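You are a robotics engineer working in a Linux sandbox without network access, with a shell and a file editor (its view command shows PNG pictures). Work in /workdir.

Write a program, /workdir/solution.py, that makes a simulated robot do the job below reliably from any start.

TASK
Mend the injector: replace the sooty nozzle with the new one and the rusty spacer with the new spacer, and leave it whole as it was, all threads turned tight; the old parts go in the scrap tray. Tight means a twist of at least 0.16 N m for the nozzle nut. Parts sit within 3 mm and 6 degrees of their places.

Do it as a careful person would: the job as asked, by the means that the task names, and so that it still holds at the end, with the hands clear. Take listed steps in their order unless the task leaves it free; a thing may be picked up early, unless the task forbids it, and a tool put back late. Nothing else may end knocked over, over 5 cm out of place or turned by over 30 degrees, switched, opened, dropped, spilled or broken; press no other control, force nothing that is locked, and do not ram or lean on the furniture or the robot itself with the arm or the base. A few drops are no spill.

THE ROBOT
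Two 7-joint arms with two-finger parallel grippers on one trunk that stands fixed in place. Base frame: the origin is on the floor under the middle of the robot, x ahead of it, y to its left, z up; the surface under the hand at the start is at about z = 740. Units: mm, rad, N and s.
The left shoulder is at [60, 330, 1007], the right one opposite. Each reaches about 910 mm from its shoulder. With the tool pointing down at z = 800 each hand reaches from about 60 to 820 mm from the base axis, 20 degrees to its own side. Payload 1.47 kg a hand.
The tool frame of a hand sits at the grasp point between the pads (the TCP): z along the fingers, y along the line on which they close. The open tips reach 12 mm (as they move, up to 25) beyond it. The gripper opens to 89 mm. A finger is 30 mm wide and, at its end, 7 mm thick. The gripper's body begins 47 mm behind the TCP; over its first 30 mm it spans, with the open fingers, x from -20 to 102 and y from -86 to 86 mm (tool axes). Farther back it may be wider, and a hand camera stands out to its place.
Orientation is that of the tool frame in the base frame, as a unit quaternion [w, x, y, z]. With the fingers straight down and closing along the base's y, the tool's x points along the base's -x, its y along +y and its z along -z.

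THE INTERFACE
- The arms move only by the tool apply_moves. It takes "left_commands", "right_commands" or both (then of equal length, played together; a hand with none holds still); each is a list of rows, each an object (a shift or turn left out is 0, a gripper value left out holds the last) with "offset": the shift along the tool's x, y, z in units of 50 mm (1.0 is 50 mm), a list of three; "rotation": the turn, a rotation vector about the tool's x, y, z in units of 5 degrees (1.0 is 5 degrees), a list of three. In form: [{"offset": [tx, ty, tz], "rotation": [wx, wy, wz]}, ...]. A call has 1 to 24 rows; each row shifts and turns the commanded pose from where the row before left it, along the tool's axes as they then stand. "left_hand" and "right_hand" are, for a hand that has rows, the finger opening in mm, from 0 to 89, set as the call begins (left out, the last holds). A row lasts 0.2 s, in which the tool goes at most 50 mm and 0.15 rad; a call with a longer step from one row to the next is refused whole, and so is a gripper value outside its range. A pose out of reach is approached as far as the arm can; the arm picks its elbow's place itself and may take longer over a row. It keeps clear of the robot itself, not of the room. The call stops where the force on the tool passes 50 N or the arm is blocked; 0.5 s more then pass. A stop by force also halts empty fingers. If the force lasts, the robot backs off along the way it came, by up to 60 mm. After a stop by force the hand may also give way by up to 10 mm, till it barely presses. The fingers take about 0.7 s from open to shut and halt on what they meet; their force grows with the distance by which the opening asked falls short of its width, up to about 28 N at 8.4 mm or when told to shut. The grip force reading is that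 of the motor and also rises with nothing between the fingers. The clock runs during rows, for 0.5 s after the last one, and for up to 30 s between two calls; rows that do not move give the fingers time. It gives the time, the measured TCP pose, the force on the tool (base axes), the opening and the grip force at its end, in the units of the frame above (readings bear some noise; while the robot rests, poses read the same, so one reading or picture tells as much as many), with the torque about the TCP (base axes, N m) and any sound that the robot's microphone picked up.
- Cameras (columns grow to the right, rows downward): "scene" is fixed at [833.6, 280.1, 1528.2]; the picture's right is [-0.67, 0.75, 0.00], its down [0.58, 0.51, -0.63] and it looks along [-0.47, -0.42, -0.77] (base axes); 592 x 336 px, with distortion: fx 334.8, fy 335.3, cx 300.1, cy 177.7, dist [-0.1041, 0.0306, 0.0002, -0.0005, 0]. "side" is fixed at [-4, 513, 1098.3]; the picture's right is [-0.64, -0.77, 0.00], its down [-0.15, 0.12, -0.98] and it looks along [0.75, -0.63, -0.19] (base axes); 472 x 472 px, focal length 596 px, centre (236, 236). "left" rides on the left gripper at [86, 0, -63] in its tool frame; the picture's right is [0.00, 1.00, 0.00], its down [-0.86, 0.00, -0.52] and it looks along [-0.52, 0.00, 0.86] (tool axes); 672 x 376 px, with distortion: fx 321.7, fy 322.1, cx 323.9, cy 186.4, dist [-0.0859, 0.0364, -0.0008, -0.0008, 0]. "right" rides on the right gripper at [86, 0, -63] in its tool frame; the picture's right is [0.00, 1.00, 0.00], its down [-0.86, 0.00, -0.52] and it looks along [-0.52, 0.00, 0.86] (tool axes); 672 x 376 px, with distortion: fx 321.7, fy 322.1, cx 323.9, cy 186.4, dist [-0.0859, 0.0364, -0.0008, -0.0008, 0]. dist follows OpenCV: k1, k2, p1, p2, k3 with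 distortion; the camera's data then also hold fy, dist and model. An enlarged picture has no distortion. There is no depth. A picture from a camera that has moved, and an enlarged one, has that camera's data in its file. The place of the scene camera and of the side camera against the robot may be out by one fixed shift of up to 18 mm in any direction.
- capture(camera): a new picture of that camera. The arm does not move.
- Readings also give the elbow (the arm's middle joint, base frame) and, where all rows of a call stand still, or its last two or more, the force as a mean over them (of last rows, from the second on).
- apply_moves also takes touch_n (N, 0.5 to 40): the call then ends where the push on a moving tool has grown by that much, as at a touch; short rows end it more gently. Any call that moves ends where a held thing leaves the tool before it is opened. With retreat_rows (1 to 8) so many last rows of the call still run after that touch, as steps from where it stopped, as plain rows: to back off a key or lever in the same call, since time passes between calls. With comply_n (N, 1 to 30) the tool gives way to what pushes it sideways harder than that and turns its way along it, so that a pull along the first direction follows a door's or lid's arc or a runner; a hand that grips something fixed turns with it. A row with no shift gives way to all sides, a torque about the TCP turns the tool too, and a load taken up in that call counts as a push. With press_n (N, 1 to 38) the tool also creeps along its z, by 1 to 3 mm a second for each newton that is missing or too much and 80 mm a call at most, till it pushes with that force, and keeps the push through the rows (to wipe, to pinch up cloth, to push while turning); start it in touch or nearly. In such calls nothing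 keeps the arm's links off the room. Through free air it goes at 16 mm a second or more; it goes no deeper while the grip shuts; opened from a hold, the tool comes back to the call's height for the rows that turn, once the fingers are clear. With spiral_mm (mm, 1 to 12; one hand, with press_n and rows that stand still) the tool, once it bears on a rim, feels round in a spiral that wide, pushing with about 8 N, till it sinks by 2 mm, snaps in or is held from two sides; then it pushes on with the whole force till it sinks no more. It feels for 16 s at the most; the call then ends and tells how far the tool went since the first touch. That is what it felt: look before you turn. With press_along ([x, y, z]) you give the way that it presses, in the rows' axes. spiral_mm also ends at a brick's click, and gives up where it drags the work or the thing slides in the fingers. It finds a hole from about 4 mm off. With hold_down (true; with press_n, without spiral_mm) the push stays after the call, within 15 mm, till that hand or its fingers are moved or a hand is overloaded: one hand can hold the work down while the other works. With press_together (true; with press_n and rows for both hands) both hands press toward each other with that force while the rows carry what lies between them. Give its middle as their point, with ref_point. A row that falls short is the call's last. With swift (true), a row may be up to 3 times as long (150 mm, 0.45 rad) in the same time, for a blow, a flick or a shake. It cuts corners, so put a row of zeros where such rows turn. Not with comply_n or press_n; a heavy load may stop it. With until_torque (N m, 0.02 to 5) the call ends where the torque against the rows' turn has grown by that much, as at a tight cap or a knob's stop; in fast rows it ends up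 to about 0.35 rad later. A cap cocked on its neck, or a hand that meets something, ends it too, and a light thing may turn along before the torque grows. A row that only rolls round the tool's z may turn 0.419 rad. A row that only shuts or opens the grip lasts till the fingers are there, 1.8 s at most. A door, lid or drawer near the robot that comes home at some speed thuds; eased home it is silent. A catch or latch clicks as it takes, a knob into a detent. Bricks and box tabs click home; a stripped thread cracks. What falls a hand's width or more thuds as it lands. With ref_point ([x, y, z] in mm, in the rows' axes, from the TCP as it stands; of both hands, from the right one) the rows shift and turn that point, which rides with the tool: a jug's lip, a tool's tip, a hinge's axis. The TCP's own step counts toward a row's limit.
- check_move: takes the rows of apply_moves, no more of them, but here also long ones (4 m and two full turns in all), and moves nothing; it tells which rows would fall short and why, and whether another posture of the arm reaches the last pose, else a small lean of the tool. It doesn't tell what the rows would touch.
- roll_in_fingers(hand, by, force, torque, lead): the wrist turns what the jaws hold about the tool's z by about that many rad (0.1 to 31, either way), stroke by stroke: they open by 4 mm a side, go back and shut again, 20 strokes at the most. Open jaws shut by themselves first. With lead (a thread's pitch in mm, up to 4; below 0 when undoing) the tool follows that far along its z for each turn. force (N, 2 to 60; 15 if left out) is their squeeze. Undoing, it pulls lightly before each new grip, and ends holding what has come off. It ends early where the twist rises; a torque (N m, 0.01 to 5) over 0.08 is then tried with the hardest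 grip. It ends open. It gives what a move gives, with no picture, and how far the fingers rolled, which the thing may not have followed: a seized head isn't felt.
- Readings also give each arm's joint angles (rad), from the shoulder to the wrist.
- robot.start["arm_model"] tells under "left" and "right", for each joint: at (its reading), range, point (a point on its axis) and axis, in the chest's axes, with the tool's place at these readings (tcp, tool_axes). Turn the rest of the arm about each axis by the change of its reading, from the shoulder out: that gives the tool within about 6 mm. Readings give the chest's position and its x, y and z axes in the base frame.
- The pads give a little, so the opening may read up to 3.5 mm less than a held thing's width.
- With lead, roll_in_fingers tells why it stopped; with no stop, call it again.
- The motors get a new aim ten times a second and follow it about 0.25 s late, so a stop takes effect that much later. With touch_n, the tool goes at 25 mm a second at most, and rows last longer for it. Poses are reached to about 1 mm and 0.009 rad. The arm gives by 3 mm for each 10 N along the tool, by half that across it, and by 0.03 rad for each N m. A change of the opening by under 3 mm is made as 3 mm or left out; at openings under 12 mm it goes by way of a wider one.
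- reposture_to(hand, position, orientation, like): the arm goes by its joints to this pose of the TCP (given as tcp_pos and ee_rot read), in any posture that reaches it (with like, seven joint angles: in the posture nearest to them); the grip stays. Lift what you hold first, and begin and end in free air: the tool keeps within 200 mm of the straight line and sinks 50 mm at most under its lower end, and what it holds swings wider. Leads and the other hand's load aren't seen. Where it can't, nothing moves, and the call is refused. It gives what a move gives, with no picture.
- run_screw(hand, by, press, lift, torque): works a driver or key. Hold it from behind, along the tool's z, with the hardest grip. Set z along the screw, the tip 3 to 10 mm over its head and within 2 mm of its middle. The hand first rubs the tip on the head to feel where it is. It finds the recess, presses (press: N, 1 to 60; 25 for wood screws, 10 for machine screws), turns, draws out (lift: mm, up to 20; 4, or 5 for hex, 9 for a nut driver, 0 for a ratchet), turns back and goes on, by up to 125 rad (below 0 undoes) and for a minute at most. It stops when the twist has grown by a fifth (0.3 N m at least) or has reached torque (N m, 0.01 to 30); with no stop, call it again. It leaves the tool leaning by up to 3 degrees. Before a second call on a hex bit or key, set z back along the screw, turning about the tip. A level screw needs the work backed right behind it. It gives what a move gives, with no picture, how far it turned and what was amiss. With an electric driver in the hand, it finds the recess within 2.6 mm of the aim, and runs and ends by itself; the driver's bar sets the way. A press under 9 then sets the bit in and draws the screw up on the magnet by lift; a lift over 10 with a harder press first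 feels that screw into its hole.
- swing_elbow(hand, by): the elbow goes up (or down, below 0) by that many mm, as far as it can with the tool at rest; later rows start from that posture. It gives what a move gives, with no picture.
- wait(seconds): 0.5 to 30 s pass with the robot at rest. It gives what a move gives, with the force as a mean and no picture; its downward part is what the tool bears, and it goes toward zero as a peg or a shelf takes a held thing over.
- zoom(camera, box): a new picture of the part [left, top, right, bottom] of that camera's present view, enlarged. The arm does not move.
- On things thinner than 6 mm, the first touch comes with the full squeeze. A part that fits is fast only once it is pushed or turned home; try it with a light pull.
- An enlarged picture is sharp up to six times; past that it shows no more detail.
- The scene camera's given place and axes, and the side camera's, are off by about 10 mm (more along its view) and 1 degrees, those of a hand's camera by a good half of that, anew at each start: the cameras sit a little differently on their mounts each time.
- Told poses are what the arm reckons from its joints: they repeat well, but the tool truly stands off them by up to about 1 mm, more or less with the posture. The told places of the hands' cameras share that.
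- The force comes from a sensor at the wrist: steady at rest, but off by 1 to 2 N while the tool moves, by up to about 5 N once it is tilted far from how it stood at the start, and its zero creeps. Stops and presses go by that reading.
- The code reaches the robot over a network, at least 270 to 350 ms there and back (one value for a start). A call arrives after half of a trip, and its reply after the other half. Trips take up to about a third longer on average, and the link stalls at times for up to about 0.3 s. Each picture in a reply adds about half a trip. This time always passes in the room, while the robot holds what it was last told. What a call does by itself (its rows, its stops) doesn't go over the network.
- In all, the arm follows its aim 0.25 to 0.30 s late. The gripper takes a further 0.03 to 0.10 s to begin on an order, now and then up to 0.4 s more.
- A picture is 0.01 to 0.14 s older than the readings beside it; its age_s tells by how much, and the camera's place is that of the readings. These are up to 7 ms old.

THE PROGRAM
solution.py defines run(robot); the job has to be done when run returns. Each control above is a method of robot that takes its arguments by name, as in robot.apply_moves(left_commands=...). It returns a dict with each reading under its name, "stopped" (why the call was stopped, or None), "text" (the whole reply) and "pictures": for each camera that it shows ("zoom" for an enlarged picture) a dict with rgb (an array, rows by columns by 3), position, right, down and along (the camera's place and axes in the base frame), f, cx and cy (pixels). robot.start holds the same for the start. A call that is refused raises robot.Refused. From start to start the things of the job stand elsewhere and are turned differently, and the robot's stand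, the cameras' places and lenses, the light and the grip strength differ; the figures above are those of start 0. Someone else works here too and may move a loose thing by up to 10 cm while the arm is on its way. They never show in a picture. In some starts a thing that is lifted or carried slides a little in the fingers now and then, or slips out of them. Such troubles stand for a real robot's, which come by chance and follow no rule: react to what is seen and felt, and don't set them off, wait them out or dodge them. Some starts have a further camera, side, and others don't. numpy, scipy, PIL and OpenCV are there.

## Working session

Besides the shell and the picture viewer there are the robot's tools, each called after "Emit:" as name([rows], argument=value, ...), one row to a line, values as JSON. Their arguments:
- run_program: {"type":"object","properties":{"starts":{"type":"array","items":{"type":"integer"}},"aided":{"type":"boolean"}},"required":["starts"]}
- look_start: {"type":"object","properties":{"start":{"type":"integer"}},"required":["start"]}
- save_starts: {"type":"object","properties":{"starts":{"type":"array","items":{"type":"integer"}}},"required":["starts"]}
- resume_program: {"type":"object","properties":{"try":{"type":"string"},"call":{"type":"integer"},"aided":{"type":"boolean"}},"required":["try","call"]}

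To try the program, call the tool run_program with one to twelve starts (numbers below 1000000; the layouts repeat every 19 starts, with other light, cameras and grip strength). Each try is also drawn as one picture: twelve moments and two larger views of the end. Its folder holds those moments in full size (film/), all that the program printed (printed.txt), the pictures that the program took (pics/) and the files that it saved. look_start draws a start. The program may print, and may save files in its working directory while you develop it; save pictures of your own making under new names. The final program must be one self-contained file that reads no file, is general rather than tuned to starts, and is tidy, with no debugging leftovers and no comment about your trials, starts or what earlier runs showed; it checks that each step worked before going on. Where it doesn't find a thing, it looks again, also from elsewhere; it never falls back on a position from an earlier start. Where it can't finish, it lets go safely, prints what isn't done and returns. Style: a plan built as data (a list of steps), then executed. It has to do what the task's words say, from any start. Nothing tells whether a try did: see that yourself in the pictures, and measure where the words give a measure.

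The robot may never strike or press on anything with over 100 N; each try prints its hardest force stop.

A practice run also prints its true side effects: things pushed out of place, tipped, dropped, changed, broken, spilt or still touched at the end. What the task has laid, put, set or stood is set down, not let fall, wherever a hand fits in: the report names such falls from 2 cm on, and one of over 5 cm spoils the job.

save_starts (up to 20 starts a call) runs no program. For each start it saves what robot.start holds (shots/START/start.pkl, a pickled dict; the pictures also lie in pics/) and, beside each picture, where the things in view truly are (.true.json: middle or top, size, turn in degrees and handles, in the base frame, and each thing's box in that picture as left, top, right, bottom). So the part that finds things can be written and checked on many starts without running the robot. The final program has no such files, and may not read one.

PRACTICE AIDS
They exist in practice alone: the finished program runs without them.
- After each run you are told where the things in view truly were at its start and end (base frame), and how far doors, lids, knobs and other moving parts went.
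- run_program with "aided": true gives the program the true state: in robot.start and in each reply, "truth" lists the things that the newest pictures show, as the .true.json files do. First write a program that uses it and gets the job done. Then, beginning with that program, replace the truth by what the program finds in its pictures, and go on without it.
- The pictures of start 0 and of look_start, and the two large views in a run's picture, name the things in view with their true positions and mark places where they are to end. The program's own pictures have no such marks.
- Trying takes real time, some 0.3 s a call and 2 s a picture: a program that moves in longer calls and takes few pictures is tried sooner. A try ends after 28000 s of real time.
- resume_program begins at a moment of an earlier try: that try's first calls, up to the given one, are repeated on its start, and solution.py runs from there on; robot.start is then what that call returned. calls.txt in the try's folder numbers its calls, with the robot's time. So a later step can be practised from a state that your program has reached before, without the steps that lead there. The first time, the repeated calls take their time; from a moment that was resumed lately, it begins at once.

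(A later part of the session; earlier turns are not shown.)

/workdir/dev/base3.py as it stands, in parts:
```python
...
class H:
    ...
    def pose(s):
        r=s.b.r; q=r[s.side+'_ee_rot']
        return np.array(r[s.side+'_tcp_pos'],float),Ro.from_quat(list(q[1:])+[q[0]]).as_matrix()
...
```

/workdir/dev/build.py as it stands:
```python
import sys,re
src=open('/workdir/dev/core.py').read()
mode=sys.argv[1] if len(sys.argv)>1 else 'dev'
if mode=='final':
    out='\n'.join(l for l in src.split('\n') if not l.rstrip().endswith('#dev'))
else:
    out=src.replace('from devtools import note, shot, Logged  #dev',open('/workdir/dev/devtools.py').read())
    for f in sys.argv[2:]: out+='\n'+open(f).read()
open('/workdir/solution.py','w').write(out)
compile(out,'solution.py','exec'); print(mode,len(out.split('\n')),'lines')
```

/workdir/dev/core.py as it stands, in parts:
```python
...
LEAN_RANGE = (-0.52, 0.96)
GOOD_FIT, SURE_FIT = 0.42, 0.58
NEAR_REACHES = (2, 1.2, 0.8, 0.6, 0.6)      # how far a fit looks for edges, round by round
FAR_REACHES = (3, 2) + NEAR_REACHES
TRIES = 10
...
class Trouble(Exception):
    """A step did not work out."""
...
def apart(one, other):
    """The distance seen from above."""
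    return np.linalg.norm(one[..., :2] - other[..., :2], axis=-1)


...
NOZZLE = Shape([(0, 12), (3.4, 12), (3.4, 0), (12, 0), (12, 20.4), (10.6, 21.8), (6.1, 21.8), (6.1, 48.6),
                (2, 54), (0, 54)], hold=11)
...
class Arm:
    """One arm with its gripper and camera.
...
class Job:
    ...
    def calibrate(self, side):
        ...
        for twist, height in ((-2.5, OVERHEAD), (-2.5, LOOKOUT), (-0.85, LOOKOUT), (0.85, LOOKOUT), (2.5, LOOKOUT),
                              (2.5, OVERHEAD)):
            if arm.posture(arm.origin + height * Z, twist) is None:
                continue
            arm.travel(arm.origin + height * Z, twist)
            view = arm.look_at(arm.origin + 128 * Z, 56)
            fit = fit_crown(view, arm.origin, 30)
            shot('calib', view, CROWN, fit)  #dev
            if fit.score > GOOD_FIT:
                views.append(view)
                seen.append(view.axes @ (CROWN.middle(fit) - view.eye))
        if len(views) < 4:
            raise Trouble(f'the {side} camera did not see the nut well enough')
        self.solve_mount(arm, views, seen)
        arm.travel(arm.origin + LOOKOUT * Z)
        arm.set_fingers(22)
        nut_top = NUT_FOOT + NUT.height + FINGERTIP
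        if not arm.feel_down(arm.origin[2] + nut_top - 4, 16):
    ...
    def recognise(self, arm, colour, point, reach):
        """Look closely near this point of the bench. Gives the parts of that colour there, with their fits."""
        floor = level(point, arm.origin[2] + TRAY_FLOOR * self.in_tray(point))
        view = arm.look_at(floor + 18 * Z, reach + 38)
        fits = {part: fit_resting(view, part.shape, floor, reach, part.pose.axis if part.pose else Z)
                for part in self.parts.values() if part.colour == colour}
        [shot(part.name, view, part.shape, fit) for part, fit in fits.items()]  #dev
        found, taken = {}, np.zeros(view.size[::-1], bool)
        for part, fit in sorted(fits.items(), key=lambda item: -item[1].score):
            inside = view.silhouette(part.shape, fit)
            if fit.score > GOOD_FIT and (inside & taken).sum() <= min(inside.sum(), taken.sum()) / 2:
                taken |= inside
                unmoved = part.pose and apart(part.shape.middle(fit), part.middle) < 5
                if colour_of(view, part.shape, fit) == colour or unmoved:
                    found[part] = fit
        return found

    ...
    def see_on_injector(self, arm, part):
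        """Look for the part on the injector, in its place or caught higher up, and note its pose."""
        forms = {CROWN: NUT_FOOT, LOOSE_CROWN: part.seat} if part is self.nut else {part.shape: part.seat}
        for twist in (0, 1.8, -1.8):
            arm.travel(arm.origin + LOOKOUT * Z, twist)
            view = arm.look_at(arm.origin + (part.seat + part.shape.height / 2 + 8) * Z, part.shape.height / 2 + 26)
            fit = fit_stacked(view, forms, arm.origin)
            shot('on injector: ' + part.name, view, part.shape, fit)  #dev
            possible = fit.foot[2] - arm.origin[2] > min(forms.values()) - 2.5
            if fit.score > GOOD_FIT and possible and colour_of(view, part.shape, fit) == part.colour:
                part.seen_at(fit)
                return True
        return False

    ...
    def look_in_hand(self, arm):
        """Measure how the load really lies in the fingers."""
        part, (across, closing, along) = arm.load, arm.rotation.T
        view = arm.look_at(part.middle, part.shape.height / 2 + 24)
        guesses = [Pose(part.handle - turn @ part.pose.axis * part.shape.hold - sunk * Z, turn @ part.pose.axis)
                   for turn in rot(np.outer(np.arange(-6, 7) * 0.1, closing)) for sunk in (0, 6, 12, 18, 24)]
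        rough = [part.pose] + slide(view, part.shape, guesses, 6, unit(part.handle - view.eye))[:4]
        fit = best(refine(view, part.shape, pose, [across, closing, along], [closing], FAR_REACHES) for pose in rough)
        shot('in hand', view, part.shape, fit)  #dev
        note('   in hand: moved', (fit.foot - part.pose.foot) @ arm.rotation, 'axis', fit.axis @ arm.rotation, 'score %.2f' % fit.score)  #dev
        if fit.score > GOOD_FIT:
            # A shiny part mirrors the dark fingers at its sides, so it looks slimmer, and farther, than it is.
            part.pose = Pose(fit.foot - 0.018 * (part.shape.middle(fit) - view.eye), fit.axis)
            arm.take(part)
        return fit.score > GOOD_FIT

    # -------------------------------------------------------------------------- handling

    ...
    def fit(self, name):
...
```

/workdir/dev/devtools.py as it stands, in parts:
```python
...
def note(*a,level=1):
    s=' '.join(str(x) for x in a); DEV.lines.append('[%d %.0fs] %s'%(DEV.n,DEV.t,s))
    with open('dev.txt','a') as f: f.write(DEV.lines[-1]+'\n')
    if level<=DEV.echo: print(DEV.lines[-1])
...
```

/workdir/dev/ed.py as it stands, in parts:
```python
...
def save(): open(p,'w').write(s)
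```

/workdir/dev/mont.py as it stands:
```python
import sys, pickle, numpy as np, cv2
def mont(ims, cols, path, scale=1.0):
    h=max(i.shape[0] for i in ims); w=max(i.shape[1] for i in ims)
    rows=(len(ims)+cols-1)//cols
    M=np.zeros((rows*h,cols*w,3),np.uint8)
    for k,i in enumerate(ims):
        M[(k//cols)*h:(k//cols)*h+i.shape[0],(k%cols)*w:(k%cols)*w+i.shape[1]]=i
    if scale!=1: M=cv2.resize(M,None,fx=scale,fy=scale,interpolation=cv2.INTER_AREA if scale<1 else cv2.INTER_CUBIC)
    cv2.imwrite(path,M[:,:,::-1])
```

View /workdir/view/a.png

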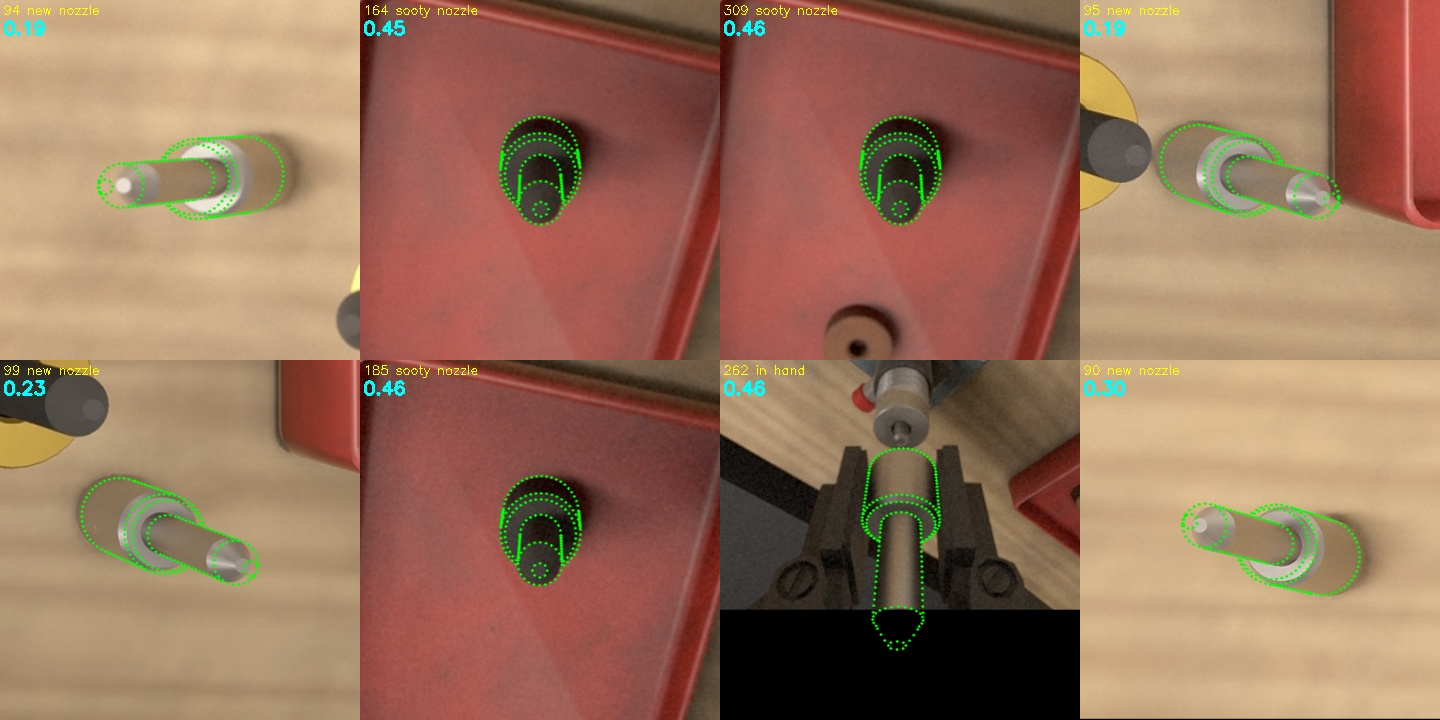

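```bash
cd /workdir && python - <<'E'
import sys; sys.path.insert(0,'dev'); from ed import *
rep('''GOOD_FIT, SURE_FIT = 0.42, 0.58
''','''GOOD_FIT, SURE_FIT = 0.42, 0.58
FAIR_FIT = 0.35         # enough for faint edges, where nothing else could be taken for the part
''')
rep('''            if fit.score > GOOD_FIT and possible and colour_of''','''            clear = fit.score > (FAIR_FIT if part.shape is NOZZLE else GOOD_FIT)
            if clear and possible and colour_of''')
rep('''            if fit.score > GOOD_FIT and (inside & taken).sum()''','''            clear = fit.score > (FAIR_FIT if colour == 'soot' else GOOD_FIT)
            if clear and (inside & taken).sum()''')
rep('''        if fit.score > GOOD_FIT:
            # A shiny''','''        if fit.score > FAIR_FIT:
            # A shiny''')
rep('''        return fit.score > GOOD_FIT

''','''        return fit.score > FAIR_FIT

''')
save()
E
cat > dev/x_drop.py <<'E'

# dev only: let go of two loads somewhere on their way, to practise the recovery
_rng=np.random.default_rng()
_which=set(_rng.choice([0,1,2,3,4,4,5,5],3,replace=False).tolist()); _count={}
_order={('nut',0):0,('sooty nozzle',0):1,('rusty spacer',0):2,('new spacer',0):3,('new nozzle',0):4,('nut',1):5}
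_follow=Arm.follow; _done=set()
def _f(self,poses,**o):
    if self.load and o.get('touch_n')==10 and len(poses)>6 and apart(poses[0][0],poses[-1][0])>30:
        back=self.load.name=='nut' and apart(poses[-1][0],self.origin)<20
        k=_order[self.load.name,int(back)]
        if k in _which and k not in _done:
            _done.add(k); u=_rng.uniform(0.05,0.95); n=max(1,int(u*len(poses)))
            _follow(self,poses[:n],**o)
            part=self.load
            print('TEST DROP',part.name,'at',(part.pose.foot-self.origin).round()); note('TEST DROP',part.name,(part.pose.foot-self.origin).round())
            self.load=None
            _follow(self,poses[n:n+4],**{self.side+'_hand':part.width+8})
            raise Trouble(f'the {part.name} slipped out of the fingers (test)')
    return _follow(self,poses,**o)
Arm.follow=_f
E
python dev/build.py dev dev/x_drop.py; grep -h -B3 "left the tool\|has left" runs/01[3-7]*/dev.txt | grep -v TRUE | cut -c1-170 | head -40
```

```text
dev 1410 lines
[263 613s]          r apply {'touch_n': 3} [364.5, -115.1, 783.6] F [0.2, 0.2, 0.2] o 48.3 elb -299.9 []
[264 615s]          r apply {'right_hand': 0} [364.6, -115.0, 783.8] F [0.0, 0.3, 0.1] o 34.3 elb -299.9 []
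[265 617s]          r apply {} [364.6, -115.4, 804.5] F [0.6, 0.7, -1.5] o 34.3 elb -300.0 []
[266 619s]          r apply {} [364.5, -114.8, 1002.7] F [0.5, 0.1, -0.2] o 0.0 elb -308.0 ['heard: thud', 'stopped in row 10 (right hand): the held thing left the tool; 
--
[173 484s]          r apply {'touch_n': 3} [574.3, -29.8, 861.7] F [-0.1, 0.3, -0.2] o 37.9 elb -234.9 []
[174 485s]          r apply {'right_hand': 0} [574.6, -30.2, 861.8] F [0.6, -0.8, 0.0] o 24.0 elb -234.9 []
[175 487s]          r apply {} [574.6, -29.1, 882.1] F [-0.2, 0.2, -0.8] o 24.0 elb -237.9 []
[176 488s]          r apply {} [574.8, -29.4, 974.6] F [0.1, 0.3, 0.1] o 0.0 elb -247.2 ['heard: thud', 'stopped in row 6 (right hand): the held thing left the tool; the 
--
[221 566s]          l apply {'touch_n': 3} [604.0, 79.4, 768.9] F [-0.2, 0.0, 0.1] o 37.7 elb 235.8 []
[222 568s]          l apply {'left_hand': 0} [604.1, 79.3, 769.1] F [-0.2, -0.2, 0.1] o 23.5 elb 235.8 []
[223 569s]          l apply {} [603.7, 79.4, 790.6] F [-0.4, 0.1, -0.4] o 23.5 elb 240.0 []
[224 571s]          l apply {} [604.5, 78.8, 888.6] F [-0.3, 0.1, 0.2] o 0.0 elb 252.1 ['stopped in row 6 (left hand): the held thing left the tool; the commanded pose is
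--
[202 514s]          l apply {'touch_n': 4} [533.0, 140.9, 777.0] F [-0.1, -0.1, 0.0] o 37.5 elb 269.0 []
[203 515s]          l apply {'touch_n': 3} [533.4, 140.6, 769.3] F [-0.1, -0.2, 0.5] o 37.5 elb 268.0 []
[204 517s]          l apply {'left_hand': 0} [533.2, 140.6, 769.0] F [-0.1, -0.2, 0.3] o 24.1 elb 268.0 []
[205 518s]          l apply {} [533.2, 140.7, 789.4] F [-0.8, -0.4, -0.1] o 0.0 elb 272.1 ['stopped in row 5 (left hand): the held thing left the tool; the commanded pose
--
[143 465s]    carry nut [484.    84.2   -2.05  -0.  ] [481.97  75.45  -2.3    0.  ] [262. 226.]
[144 467s]          l apply {'touch_n': 10} [484.5, 84.9, 1001.9] F [-0.2, -0.5, -2.3] o 33.5 elb 294.1 []
[145 470s]          l apply {'touch_n': 10} [482.0, 76.5, 965.8] F [-0.5, -0.6, -2.2] o 33.5 elb 285.0 []
[146 473s]          l apply {'touch_n': 4} [482.6, 75.9, 897.4] F [-0.1, -0.9, -0.3] o 0.0 elb 269.1 ['heard: thud', 'stopped in row 15 (left hand): the held thing left t
--
[364 900s]          r apply {'touch_n': 10} [507.4, 122.1, 783.8] F [0.7, 0.3, -1.4] o 34.3 elb -178.0 []
[365 902s]          r apply {'touch_n': 10} [510.2, 126.6, 798.9] F [-3.7, -2.2, 15.3] o 0.0 elb -184.1 ["stopped in row 7 (right hand): the force on the tool changed by 
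[366 905s]          r wait {'seconds': 2} [509.1, 127.1, 798.6] F [-2.6, -1.1, 13.7] o 0.0 elb -183.0 []
[367 907s]          r apply {} [509.6, 123.8, 806.9] F [0.5, 0.0, 0.6] o 0.0 elb -186.1 ['stopped in row 4 (right hand): the held thing left the tool; the commanded pose 
--
[197 594s]          r apply {'touch_n': 3} [465.5, -80.5, 769.7] F [-0.2, 0.3, -0.2] o 37.9 elb -270.9 []
[198 596s]          r apply {'right_hand': 0} [465.5, -80.5, 769.7] F [0.0, 0.2, -0.1] o 23.5 elb -270.9 []
[198 596s]    carry new spacer [464.97 -80.64  -0.8    0.  ] [575.14 -29.5    0.     0.  ] [ 49.  85. 120. 133. 157.]
[199 598s]          r apply {'touch_n': 10} [465.5, -79.8, 790.3] F [-0.2, 0.2, -0.4] o 0.0 elb -275.1 ['stopped in row 5 (right hand): the held thing left the tool; the 
--
[213 547s]          r apply {'touch_n': 3} [414.6, 49.1, 769.6] F [0.0, -0.3, -0.2] o 37.9 elb -202.1 []
[214 548s]          r apply {'right_hand': 0} [414.7, 49.2, 769.9] F [0.0, 0.1, 0.3] o 23.7 elb -202.1 []
[214 548s]    carry new spacer [414.53  49.25  -0.8    0.  ] [425.73 -80.86   0.     0.  ] [ 75.  75. 104. 128. 147. 165.]
[215 551s]          r apply {'touch_n': 10} [414.5, 49.1, 803.4] F [-0.2, -0.1, 0.1] o 0.0 elb -215.2 ['stopped in row 8 (right hand): the held thing left the tool; the c
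--
```

Emit:
run_program(starts=[13,1,2,3,4,5], aided=true)

```text
start 13: the program ran to its end; ended at 1013 s after 445 calls; force stops 0; side effects: in nut is still touched; picture: runs/018_start13/film.png
truly, at the start (base frame, mm): new spacer middle [516.0, 32.0, 746.0], turned -97.0 degrees; new nozzle middle [272.0, 252.0, 767.0], turned -92.0 degrees; nozzle nut middle [375.0, -30.0, 849.0], turned -90.0 degrees; sooty nozzle middle [375.0, -30.0, 874.0], turned -90.0 degrees; scrap tray top [405.0, -250.0, 744.0], turned -90.0 degrees; shaft pedestal middle [411.0, 331.0, 749.0], turned -96.0 degrees; shaft nut middle [500.0, 340.0, 747.0], turned 90.0 degrees; scrap tray middle [405.0, -250.0, 755.0], turned -90.0 degrees; exhaust rocker middle [301.0, 325.0, 747.0], turned -6.0 degrees; exhaust rocker middle [414.0, 416.0, 747.0], turned 7.0 degrees; exhaust rocker middle [299.0, 396.0, 747.0], turned 2.0 degrees; leaflet middle [731.0, 75.0, 873.0], turned -94.0 degrees; spacer spring middle [280.0, 465.0, 750.0], turned -90.0 degrees
truly, at the end (base frame, mm): new spacer middle [516.0, 32.0, 746.0], turned -97.0 degrees; new nozzle middle [272.0, 252.0, 767.0], turned -92.0 degrees; nozzle nut middle [456.0, -117.0, 780.0], turned 79.0 degrees; sooty nozzle middle [375.0, -30.0, 874.0], turned -86.0 degrees; rusty spacer middle [375.0, -30.0, 841.0], turned -85.0 degrees; scrap tray top [405.0, -250.0, 744.0], turned -90.0 degrees; scrap tray middle [405.0, -250.0, 755.0], turned -90.0 degrees; leaflet middle [731.0, 75.0, 873.0], turned -94.0 degrees
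TEST DROP nut at [  6.   6. 181.]
take_nut_off: the nut slipped out of the fingers (test)
take_nut_off: the nut is hard to see
take_nut_off: the nut is hard to see
take_nut_off: the nut was not found
take_nut_off: the nut is hard to see
take_nut_off: the nut is hard to see
take_nut_off: the nut is hard to see
take_nut_off: the nut did not come to rest where it should
take_nut_off: the nut did not come to rest where it should
take_nut_off: the nut did not come to rest where it should
Not done: the nut taken off; the sooty nozzle scrapped; the rusty spacer scrapped; the new spacer fitted; the new nozzle fitted; the nut put on; the nut tightened; the sooty nozzle still in the tray; the rusty spacer still in the tray
stand_clear: the nut did not come to rest where it should
stand_clear: the nut did not come to rest where it should
stand_clear: the nut did not come to rest where it should

start 1: the program ran to its end; ended at 730 s after 350 calls; force stops 0; side effects: none; picture: runs/018_start1/film.png
truly, at the start (base frame, mm): new spacer middle [464.0, -81.0, 746.0], turned -3.0 degrees; new nozzle middle [523.0, 173.0, 767.0], turned 27.0 degrees; nozzle nut middle [575.0, -30.0, 849.0], turned -90.0 degrees; sooty nozzle middle [575.0, -30.0, 874.0], turned -90.0 degrees; scrap tray top [605.0, -250.0, 744.0], turned -90.0 degrees; scrap tray middle [605.0, -250.0, 755.0], turned -90.0 degrees
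truly, at the end (base frame, mm): new spacer middle [464.0, -81.0, 746.0], turned -3.0 degrees; new nozzle middle [523.0, 173.0, 767.0], turned 27.0 degrees; nozzle nut middle [760.0, 161.0, 758.0], turned 25.0 degrees; sooty nozzle middle [591.0, 45.0, 752.0], turned -89.0 degrees; rusty spacer middle [575.0, -30.0, 841.0], turned -90.0 degrees; scrap tray top [605.0, -250.0, 744.0], turned -90.0 degrees; scrap tray middle [605.0, -250.0, 755.0], turned -90.0 degrees; exhaust rocker middle [499.0, 396.0, 747.0], turned 2.0 degrees; exhaust rocker middle [501.0, 325.0, 747.0], turned -6.0 degrees; spacer spring middle [480.0, 465.0, 750.0], turned -90.0 degrees
TEST DROP nut at [  6.  14. 181.]
take_nut_off: the nut slipped out of the fingers (test)
scrap: there is no room to grip the sooty nozzle
scrap: there is no room to grip the sooty nozzle
scrap: there is no room to grip the sooty nozzle
scrap: there is no room to grip the sooty nozzle
scrap: there is no room to grip the sooty nozzle
scrap: there is no room to grip the sooty nozzle
scrap: there is no room to grip the sooty nozzle
scrap: there is no room to grip the sooty nozzle
scrap: there is no room to grip the sooty nozzle
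scrap: there is no room to grip the sooty nozzle
Not done: the sooty nozzle scrapped; the rusty spacer scrapped; the new spacer fitted; the new nozzle fitted; the nut put on; the nut tightened; the sooty nozzle still in the tray; the rusty spacer still in the tray

start 2: the program ran to its end; ended at 892 s after 361 calls; force stops 0; side effects: none; picture: runs/018_start2/film.png
truly, at the start (base frame, mm): new spacer middle [533.0, 142.0, 746.0], turned 90.0 degrees; new nozzle middle [296.0, 152.0, 767.0], turned 21.0 degrees; nozzle nut middle [425.0, -30.0, 849.0], turned -90.0 degrees; sooty nozzle middle [425.0, -30.0, 874.0], turned -90.0 degrees; scrap tray top [455.0, -250.0, 744.0], turned -90.0 degrees; scrap tray middle [455.0, -250.0, 755.0], turned -90.0 degrees; exhaust rocker middle [351.0, 325.0, 747.0], turned -6.0 degrees; shaft pedestal middle [461.0, 331.0, 749.0], turned -96.0 degrees
truly, at the end (base frame, mm): new spacer middle [426.0, 124.0, 746.0], turned 78.0 degrees; new nozzle middle [296.0, 152.0, 767.0], turned 21.0 degrees; nozzle nut middle [455.0, 96.0, 765.0], turned -75.0 degrees; sooty nozzle middle [487.0, -251.0, 771.0], turned -36.0 degrees; rusty spacer middle [423.0, -250.0, 750.0], turned -131.0 degrees; scrap tray top [455.0, -250.0, 744.0], turned -90.0 degrees; scrap tray middle [455.0, -250.0, 755.0], turned -90.0 degrees; exhaust rocker middle [349.0, 396.0, 747.0], turned 2.0 degrees; exhaust rocker middle [351.0, 325.0, 747.0], turned -6.0 degrees; spacer spring middle [330.0, 465.0, 750.0], turned -90.0 degrees; shaft pedestal middle [461.0, 331.0, 749.0], turned -96.0 degrees; exhaust rocker middle [464.0, 416.0, 747.0], turned 7.0 degrees; end collar middle [330.0, 540.0, 744.0],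 turned -90.0 degrees
TEST DROP sooty nozzle at [  32. -115.   50.]
scrap: the sooty nozzle slipped out of the fingers (test)
fit: the new spacer is no longer as it was seen
TEST DROP new spacer at [ 12. 164.  66.]
fit: the new spacer slipped out of the fingers (test)
fit: the new spacer is no longer as it was seen
fit: the new spacer is no longer as it was seen
fit: the new spacer is no longer as it was seen
fit: the new spacer is no longer as it was seen
fit: the new spacer is no longer as it was seen
fit: the new spacer is no longer as it was seen
fit: the new spacer is no longer as it was seen
fit: the new spacer is no longer as it was seen
Not done: the new spacer fitted; the new nozzle fitted; the nut put on; the nut tightened; the sooty nozzle still in the tray; the rusty spacer still in the tray

start 3: the program ran to its end; ended at 1541 s after 820 calls; force stops 0; side effects: in nut on the floor; picture: runs/018_start3/film.png
truly, at the start (base frame, mm): new spacer middle [468.0, 62.0, 746.0], turned 132.0 degrees; new nozzle middle [461.0, 220.0, 767.0], turned -17.0 degrees; nozzle nut middle [375.0, -30.0, 849.0], turned -90.0 degrees; sooty nozzle middle [375.0, -30.0, 874.0], turned -90.0 degrees; scrap tray top [405.0, -250.0, 744.0], turned -90.0 degrees; shaft pedestal middle [411.0, 331.0, 749.0], turned -96.0 degrees; exhaust rocker middle [301.0, 325.0, 747.0], turned -6.0 degrees; scrap tray middle [405.0, -250.0, 755.0], turned -90.0 degrees; shaft nut middle [500.0, 340.0, 747.0], turned 90.0 degrees; exhaust rocker middle [299.0, 396.0, 747.0], turned 2.0 degrees; exhaust rocker middle [414.0, 416.0, 747.0], turned 7.0 degrees; leaflet middle [663.0, -111.0, 873.0], turned -71.0 degrees
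truly, at the end (base frame, mm): new spacer middle [468.0, 62.0, 746.0], turned 132.0 degrees; new nozzle middle [461.0, 220.0, 767.0], turned -17.0 degrees; nozzle nut middle [747.0, 475.0, 18.0], turned 132.0 degrees; sooty nozzle middle [375.0, -30.0, 874.0], turned -90.0 degrees; rusty spacer middle [375.0, -30.0, 841.0], turned -90.0 degrees; scrap tray top [405.0, -250.0, 744.0], turned -90.0 degrees; exhaust rocker middle [301.0, 325.0, 747.0], turned -6.0 degrees; exhaust rocker middle [299.0, 396.0, 747.0], turned 2.0 degrees; scrap tray middle [405.0, -250.0, 755.0], turned -90.0 degrees; spacer spring middle [280.0, 465.0, 750.0], turned -90.0 degrees; shaft pedestal middle [411.0, 331.0, 749.0], turned -96.0 degrees; exhaust rocker middle [414.0, 416.0, 747.0], turned 7.0 degrees; leaflet middle [663.0, -111.0, 873.0], turned -71.0 degrees; end collar middle [280.0, 540.0, 744.0], turned -90.0 degrees; shaft nut middle [500.0, 340.0, 747.0], turned 90.0 degrees
take_nut_off: the nut slipped out of the fingers
take_nut_off: the nut was not found
take_nut_off: the nut was not found
take_nut_off: the nut was not found
take_nut_off: the nut was not found
take_nut_off: the nut was not found
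take_nut_off: the nut was not found
take_nut_off: the nut was not found
take_nut_off: the nut was not found
take_nut_off: the nut was not found
Not done: the nut taken off; the sooty nozzle scrapped; the rusty spacer scrapped; the new spacer fitted; the new nozzle fitted; the nut put on; the nut tightened; the sooty nozzle still in the tray; the rusty spacer still in the tray

start 4: the program ran to its end; ended at 1314 s after 531 calls; force stops 0; side effects: none; picture: runs/018_start4/film.png
truly, at the start (base frame, mm): new spacer middle [376.0, 83.0, 746.0], turned 9.0 degrees; new nozzle middle [439.0, -96.0, 767.0], turned 153.0 degrees; nozzle nut middle [375.0, -30.0, 849.0], turned -90.0 degrees; sooty nozzle middle [375.0, -30.0, 874.0], turned -90.0 degrees; scrap tray top [514.0, 57.0, 744.0], turned -82.0 degrees; scrap tray middle [514.0, 57.0, 755.0], turned -82.0 degrees; shaft pedestal middle [411.0, 331.0, 749.0], turned -96.0 degrees; exhaust rocker middle [301.0, 325.0, 747.0], turned -6.0 degrees
truly, at the end (base frame, mm): new spacer middle [375.0, -30.0, 841.0], turned 1.0 degrees; new nozzle middle [375.0, -30.0, 874.0], turned -88.0 degrees; nozzle nut middle [375.0, -30.0, 849.0], turned -96.0 degrees; sooty nozzle middle [547.0, 62.0, 771.0], turned -125.0 degrees; rusty spacer middle [483.0, 53.0, 750.0], turned -6.0 degrees; scrap tray top [515.0, 57.0, 744.0], turned -81.0 degrees; exhaust rocker middle [301.0, 325.0, 747.0], turned -6.0 degrees; exhaust rocker middle [299.0, 396.0, 747.0], turned 2.0 degrees; spacer spring middle [280.0, 465.0, 750.0], turned -90.0 degrees; shaft pedestal middle [411.0, 331.0, 749.0], turned -96.0 degrees; exhaust rocker middle [414.0, 416.0, 747.0], turned 7.0 degrees; end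 collar middle [280.0, 540.0, 744.0], turned -90.0 degrees; shaft nut middle [500.0, 340.0, 747.0], turned 90.0 degrees
TEST DROP nut at [ 20. -92.  56.]
take_nut_off: the nut slipped out of the fingers (test)
TEST DROP rusty spacer at [ 19.  15. 134.]
scrap: the rusty spacer slipped out of the fingers (test)
TEST DROP new nozzle at [ 59. -60.  61.]
fit: the new nozzle slipped out of the fingers (test)
fit: the nut is no longer as it was seen
fit: the nut is no longer as it was seen
!!! [416 974s]          r apply {'touch_n': 10} [470.0, -146.9, 807.1] F [1.3, 0.0, -1.9] o 34.8 elb -380.0 ['the right forearm leant on something, up to 39 N', 'stopped in row 15 (right hand): the arm was blocked (forearm on something outside); the commanded pose is now the measured one']
fit: the nut met something on its way
fit: the nut lay askew in the fingers
fit: the fingers did not close on the nut
The injector is mended and the old parts are in the scrap tray.

start 5: the program ran to its end; ended at 1246 s after 492 calls; force stops 0; side effects: none; picture: runs/018_start5/film.png
truly, at the start (base frame, mm): new spacer middle [278.0, 187.0, 746.0], turned 136.0 degrees; new nozzle middle [435.0, -102.0, 767.0], turned 63.0 degrees; nozzle nut middle [375.0, -30.0, 849.0], turned -90.0 degrees; sooty nozzle middle [375.0, -30.0, 874.0], turned -90.0 degrees; scrap tray top [405.0, -250.0, 744.0], turned -90.0 degrees; scrap tray middle [405.0, -250.0, 755.0], turned -90.0 degrees; shaft pedestal middle [411.0, 331.0, 749.0], turned -96.0 degrees; exhaust rocker middle [301.0, 325.0, 747.0], turned -6.0 degrees
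truly, at the end (base frame, mm): new spacer middle [375.0, -30.0, 841.0], turned 114.0 degrees; new nozzle middle [375.0, -30.0, 874.0], turned 79.0 degrees; nozzle nut middle [375.0, -30.0, 849.0], turned -122.0 degrees; sooty nozzle middle [438.0, -249.0, 771.0], turned -134.0 degrees; rusty spacer middle [373.0, -218.0, 750.0], turned 128.0 degrees; scrap tray top [405.0, -250.0, 744.0], turned -90.0 degrees; exhaust rocker middle [301.0, 325.0, 747.0], turned -6.0 degrees; exhaust rocker middle [299.0, 396.0, 747.0], turned 2.0 degrees; scrap tray middle [405.0, -250.0, 755.0], turned -90.0 degrees; spacer spring middle [280.0, 465.0, 750.0], turned -90.0 degrees; shaft pedestal middle [411.0, 331.0, 749.0], turned -96.0 degrees; exhaust rocker middle [414.0, 416.0, 747.0], turned 7.0 degrees; end collar middle [280.0, 540.0, 744.0], turned -90.0 degrees; shaft nut middle [500.0, 340.0, 747.0], turned 90.0 degrees; leaflet middle [648.0, -60.0, 873.0], turned -87.0 degrees
TEST DROP rusty spacer at [  -1. -164.   50.]
scrap: the rusty spacer slipped out of the fingers (test)
TEST DROP new nozzle at [ 30. -36.  97.]
fit: the new nozzle slipped out of the fingers (test)
TEST DROP nut at [41. 98. 66.]
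fit: the nut slipped out of the fingers (test)
fit: the nut is no longer as it was seen
The injector is mended and the old parts are in the scrap tray.
```

```bash
cd /workdir && cat > dev/lg.sh <<'E'
#!/bin/bash
# lg.sh run from to [width]
awk -v a=$2 -v b=$3 '{n=substr($1,2)+0; if(n>=a && n<=b) print}' /workdir/runs/$1/dev.txt | grep -v "free Fit" | sed -e 's/  */ /g' -e "s/'//g" -e 's/ elb / e/' | cut -c1-${4:-170}
E
chmod +x dev/lg.sh; grep -n "left the tool" runs/018_start3/dev.txt | cut -c1-100; n=$(grep "left the tool" runs/018_start3/dev.txt | head -1 | awk '{print substr($1,2)}'); dev/lg.sh 018_start3 $((n-8)) $((n+1)) 260; echo; grep -n "grip new spacer\|fit new spacer" runs/018_start2/dev.txt | sed -e 's/  */ /g' | cut -c1-170 | tail -32
```

```text
156:[132 373s]          l apply {'touch_n': 10} [378.7, 52.7, 862.1] F [0.2, -0.7, 0.1] o 0.0 elb 29
[124 201s] l apply {touch_n: 4} [375.7, -28.6, 864.4] F [0.2, 0.0, 0.3] o 48.8 e256.0 []
[125 276s] l roll_ {by: -31, lead: -1.5, force: 40} [375.1, -30.1, 868.1] F [0.3, 0.2, 0.5] o 52.5 e259.0 [fingers rolled: -15.376, strokes: 7]
[126 339s] l roll_ {by: -31, lead: -1.5, force: 40} [375.0, -29.3, 871.5] F [0.1, -0.1, 0.3] o 51.5 e264.0 [fingers rolled: -12.392, strokes: 5]
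[127 357s] l roll_ {by: -31, lead: -1.5, force: 40} [374.9, -29.1, 876.4] F [0.0, -0.3, -1.4] o 33.7 e265.8 [fingers rolled: -3.142, strokes: 2, stopped: it has come off its thread and is still held]
[128 359s] l apply {touch_n: 10} [374.8, -29.0, 897.3] F [0.2, -0.4, -1.5] o 33.7 e271.8 []
[129 359s] fit in hand 0.63 [376.05 -28.92 879.25] [-0. 0.01 1. ] 
[129 359s] in hand: moved [-0.01 0.79 -3.95] axis [ 0. 0. -1.] score 0.63
[129 359s] spot [383.16 98.7 739.8 ] 0.0 0.0
[129 359s] carry nut [374.9 -29.1 -2.62 -0. ] [382.67 100.43 0. 0. ] [223. 223. 218. 188. 152. 140. 104. 68. 62.]
[130 364s] l apply {touch_n: 10} [374.4, -28.4, 964.7] F [0.3, -0.2, -1.7] o 33.7 e286.8 []
[131 370s] l apply {touch_n: 10} [377.6, 28.0, 898.4] F [0.4, -0.1, -1.5] o 33.7 e297.1 []
[132 373s] l apply {touch_n: 10} [378.7, 52.7, 862.1] F [0.2, -0.7, 0.1] o 0.0 e296.0 [stopped in row 11 (left hand): the held thing left the tool; the commanded pose is now the measured one]
[133 376s] l wait {seconds: 2} [378.8, 52.7, 862.1] F [0.0, -0.4, 0.0] o 0.0 e296.1 [heard: thud, thud, thud]

296:[249 624s] fit new spacer 0.15 [455.5 88.01 745.95] [0. 0. 1.] TRUE [438.0, 141.0, 746.0] 0
298:[250 624s] fit new spacer 0.64 [439.35 139.84 745.95] [0. 0. 1.] TRUE [438.0, 141.0, 746.0] 0
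301:[251 624s] fit new spacer 0.31 [420.4 110.76 751.53] [ 0.98 0.03 -0.17] TRUE [438.0, 141.0, 746.0] 0
303:[252 624s] fit new spacer 0.27 [377.3 313.75 752. ] [-0.02 1. 0. ] TRUE [438.0, 141.0, 746.0] 0
305:[253 624s] fit new spacer 0.30 [374. 382.99 752. ] [0.95 0.3 0. ] TRUE [438.0, 141.0, 746.0] 0
309:[256 637s] fit new spacer 0.72 [438.92 140.27 745.95] [0. 0. 1.] TRUE [438.0, 141.0, 746.0] 0
312:[256 637s] grip new spacer [438.92 140.27 767.5 ] twist -1.00 lean 0.00 room 21
317:[261 651s] fit new spacer 0.67 [438.59 140.66 745.95] [0. 0. 1.] TRUE [438.0, 141.0, 746.0] 0
334:[274 676s] fit new spacer 0.69 [427.04 122.72 745.95] [0. 0. 1.] TRUE [426.0, 124.0, 746.0] 0
337:[274 676s] grip new spacer [427.04 122.72 767.5 ] twist 1.60 lean 0.00 room 14
342:[279 690s] fit new spacer 0.31 [427.21 122.55 745.95] [0. 0. 1.] TRUE [426.0, 124.0, 746.0] 0
349:[285 703s] fit new spacer 0.71 [426.92 122.93 745.95] [0. 0. 1.] TRUE [426.0, 124.0, 746.0] 0
352:[285 703s] grip new spacer [426.92 122.93 767.5 ] twist 1.60 lean 0.00 room 14
357:[290 718s] fit new spacer 0.30 [427.31 122.64 745.95] [0. 0. 1.] TRUE [426.0, 124.0, 746.0] 0
364:[296 730s] fit new spacer 0.69 [426.82 122.77 745.95] [0. 0. 1.] TRUE [426.0, 124.0, 746.0] 0
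367:[296 730s] grip new spacer [426.82 122.77 767.5 ] twist 1.60 lean 0.00 room 14
372:[301 745s] fit new spacer 0.30 [427.36 122.6 745.95] [0. 0. 1.] TRUE [426.0, 124.0, 746.0] 0
379:[307 757s] fit new spacer 0.71 [426.88 122.93 745.95] [0. 0. 1.] TRUE [426.0, 124.0, 746.0] 0
382:[307 757s] grip new spacer [426.88 122.93 767.5 ] twist 1.60 lean 0.00 room 14
387:[312 772s] fit new spacer 0.28 [427.5 122.4 745.95] [0. 0. 1.] TRUE [426.0, 124.0, 746.0] 0
394:[318 784s] fit new spacer 0.71 [426.97 122.86 745.95] [0. 0. 1.] TRUE [426.0, 124.0, 746.0] 0
397:[318 784s] grip new spacer [426.97 122.86 767.5 ] twist 1.60 lean 0.00 room 14
402:[323 800s] fit new spacer 0.31 [427.27 122.51 745.95] [0. 0. 1.] TRUE [426.0, 124.0, 746.0] 0
409:[329 812s] fit new spacer 0.69 [426.85 122.58 745.95] [0. 0. 1.] TRUE [426.0, 124.0, 746.0] 0
412:[329 812s] grip new spacer [426.85 122.58 767.5 ] twist 1.60 lean 0.00 room 14
417:[334 827s] fit new spacer 0.29 [427.35 122.49 745.95] [0. 0. 1.] TRUE [426.0, 124.0, 746.0] 0
424:[340 839s] fit new spacer 0.71 [427.02 122.63 745.95] [0. 0. 1.] TRUE [426.0, 124.0, 746.0] 0
427:[340 839s] grip new spacer [427.02 122.63 767.5 ] twist 1.60 lean 0.00 room 14
432:[345 854s] fit new spacer 0.28 [427.38 122.55 745.95] [0. 0. 1.] TRUE [426.0, 124.0, 746.0] 0
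439:[351 866s] fit new spacer 0.69 [426.91 123.03 745.95] [0. 0. 1.] TRUE [426.0, 124.0, 746.0] 0
442:[351 866s] grip new spacer [426.91 123.03 767.5 ] twist 1.60 lean 0.00 room 14
447:[356 881s] fit new spacer 0.31 [427.09 122.61 745.95] [0. 0. 1.] TRUE [426.0, 124.0, 746.0] 0
```

```bash
cd /workdir && dev/lg.sh 018_start2 228 246 150 | grep -v " l rep\| r rep"; cd dev && python ov.py 600 018_start2 274,279,261; cat ov.py
```

```text
[228 603s] l apply {} [533.3, 140.6, 833.2] F [-0.3, -0.3, 0.4] o 37.5 e280.0 []
[229 606s] l apply {} [532.8, 140.5, 1004.0] F [-0.4, -0.7, 0.0] o 37.5 e298.8 []
[230 607s] l apply {left_hand: 60} [533.0, 140.5, 1004.0] F [-0.4, -0.7, 0.2] o 59.6 e298.8 []
[232 608s] fit new spacer 0.03 [566.48 148.26 746.25] [0. 0. 1.] TRUE [438.0, 141.0, 746.0] 0
[232 608s] fit new nozzle 0.07 [485.42 118.52 752.3 ] [ 0.98 -0.21 0. ] TRUE [296.0, 152.0, 767.0] 0
[236 616s] r apply {right_hand: 0} [440.0, -300.9, 1129.8] F [-0.2, -0.2, -0.1] o 0.0 e-326.2 []
[238 618s] tray [ 455.23 -250.85 744. ] (119.25761413574219, 149.07810974121094) 89.96891021728516
[239 618s] fit new spacer 0.47 [439.82 137.51 745.95] [0. 0. 1.] TRUE [438.0, 141.0, 746.0] 0
[239 618s] fit new nozzle 0.24 [440.11 133.19 752. ] [-0.7 0.71 0. ] TRUE [296.0, 152.0, 767.0] 0
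[239 618s] colour brass 0.46 steel 0.37 soot 0.03 rust 0.00 tray 0.00 [0.12 0.02 0.06] p85 0.32
[240 618s] fit new spacer 0.39 [295.47 155.23 745.95] [0. 0. 1.] TRUE [438.0, 141.0, 746.0] 0
[240 618s] fit new nozzle 0.78 [298.99 148.09 767. ] [0. 0. 1.] TRUE [296.0, 152.0, 767.0] 0
[240 618s] colour brass 0.00 steel 0.31 soot 0.02 rust 0.00 tray 0.00 [-0.45 0.02 0.03] p85 -0.17
[241 618s] fit new spacer 0.42 [293.15 160.06 752. ] [ 0.43 -0.9 0. ] TRUE [438.0, 141.0, 746.0] 0
[241 618s] fit new nozzle 0.24 [282.62 178.84 752. ] [-0.48 0.87 0. ] TRUE [296.0, 152.0, 767.0] 0
[245 624s] fit new spacer 0.40 [478.04 404.85 752. ] [-1. 0.05 0. ] TRUE [438.0, 141.0, 746.0] 0
[245 624s] fit new nozzle 0.23 [495.44 412.99 752. ] [-1. -0.03 0. ] TRUE [296.0, 152.0, 767.0] 0
[246 624s] fit new spacer 0.37 [ 487.61 -260.53 749.95] [0. 0. 1.] TRUE [438.0, 141.0, 746.0] 0
[246 624s] fit new nozzle 0.61 [ 486.9 -251.76 771. ] [0. 0. 1.] TRUE [296.0, 152.0, 767.0] 0
[246 624s] colour brass 0.00 steel 0.25 soot 0.83 rust 0.00 tray 0.10 [-1.34 -0.05 -0.23] p85 -0.90
# usage: ov.py size run n,n,n [run n,n ...] : enlarged overlays of the fits at those calls (best per call)
from offline import *
from mont import mont
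size=int(sys.argv[1]); ims=[]
for run,ns in zip(sys.argv[2::2],sys.argv[3::2]):
    ms=metas(run); log=open(f'/workdir/runs/{run}/dev.txt').read()
    for n in ns.split(','):
        n,_,k=n.partition(':'); n=int(n)
        m=max((m for m in ms if m['n']==n),key=lambda m:m['fit'][0]); fit=C.Fit(*m['fit'])
        k=k or ('U' if 'nut' in m['tag'] else 'S' if 'spacer' in m['tag'] else 'N' if 'nozzle' in m['tag'] else 'U')
        im=overlay(view_of(m),dict(U=C.NUT,S=C.SPACER,N=C.NOZZLE)[k],fit,size,30)
        cv2.putText(im,'%d %s %.2f'%(n,m['tag'],fit.score),(3,20),0,0.6,(255,255,0),2); ims.append(im)
mont(ims,min(len(ims),1900//size),'/workdir/view/a.png',1)
```

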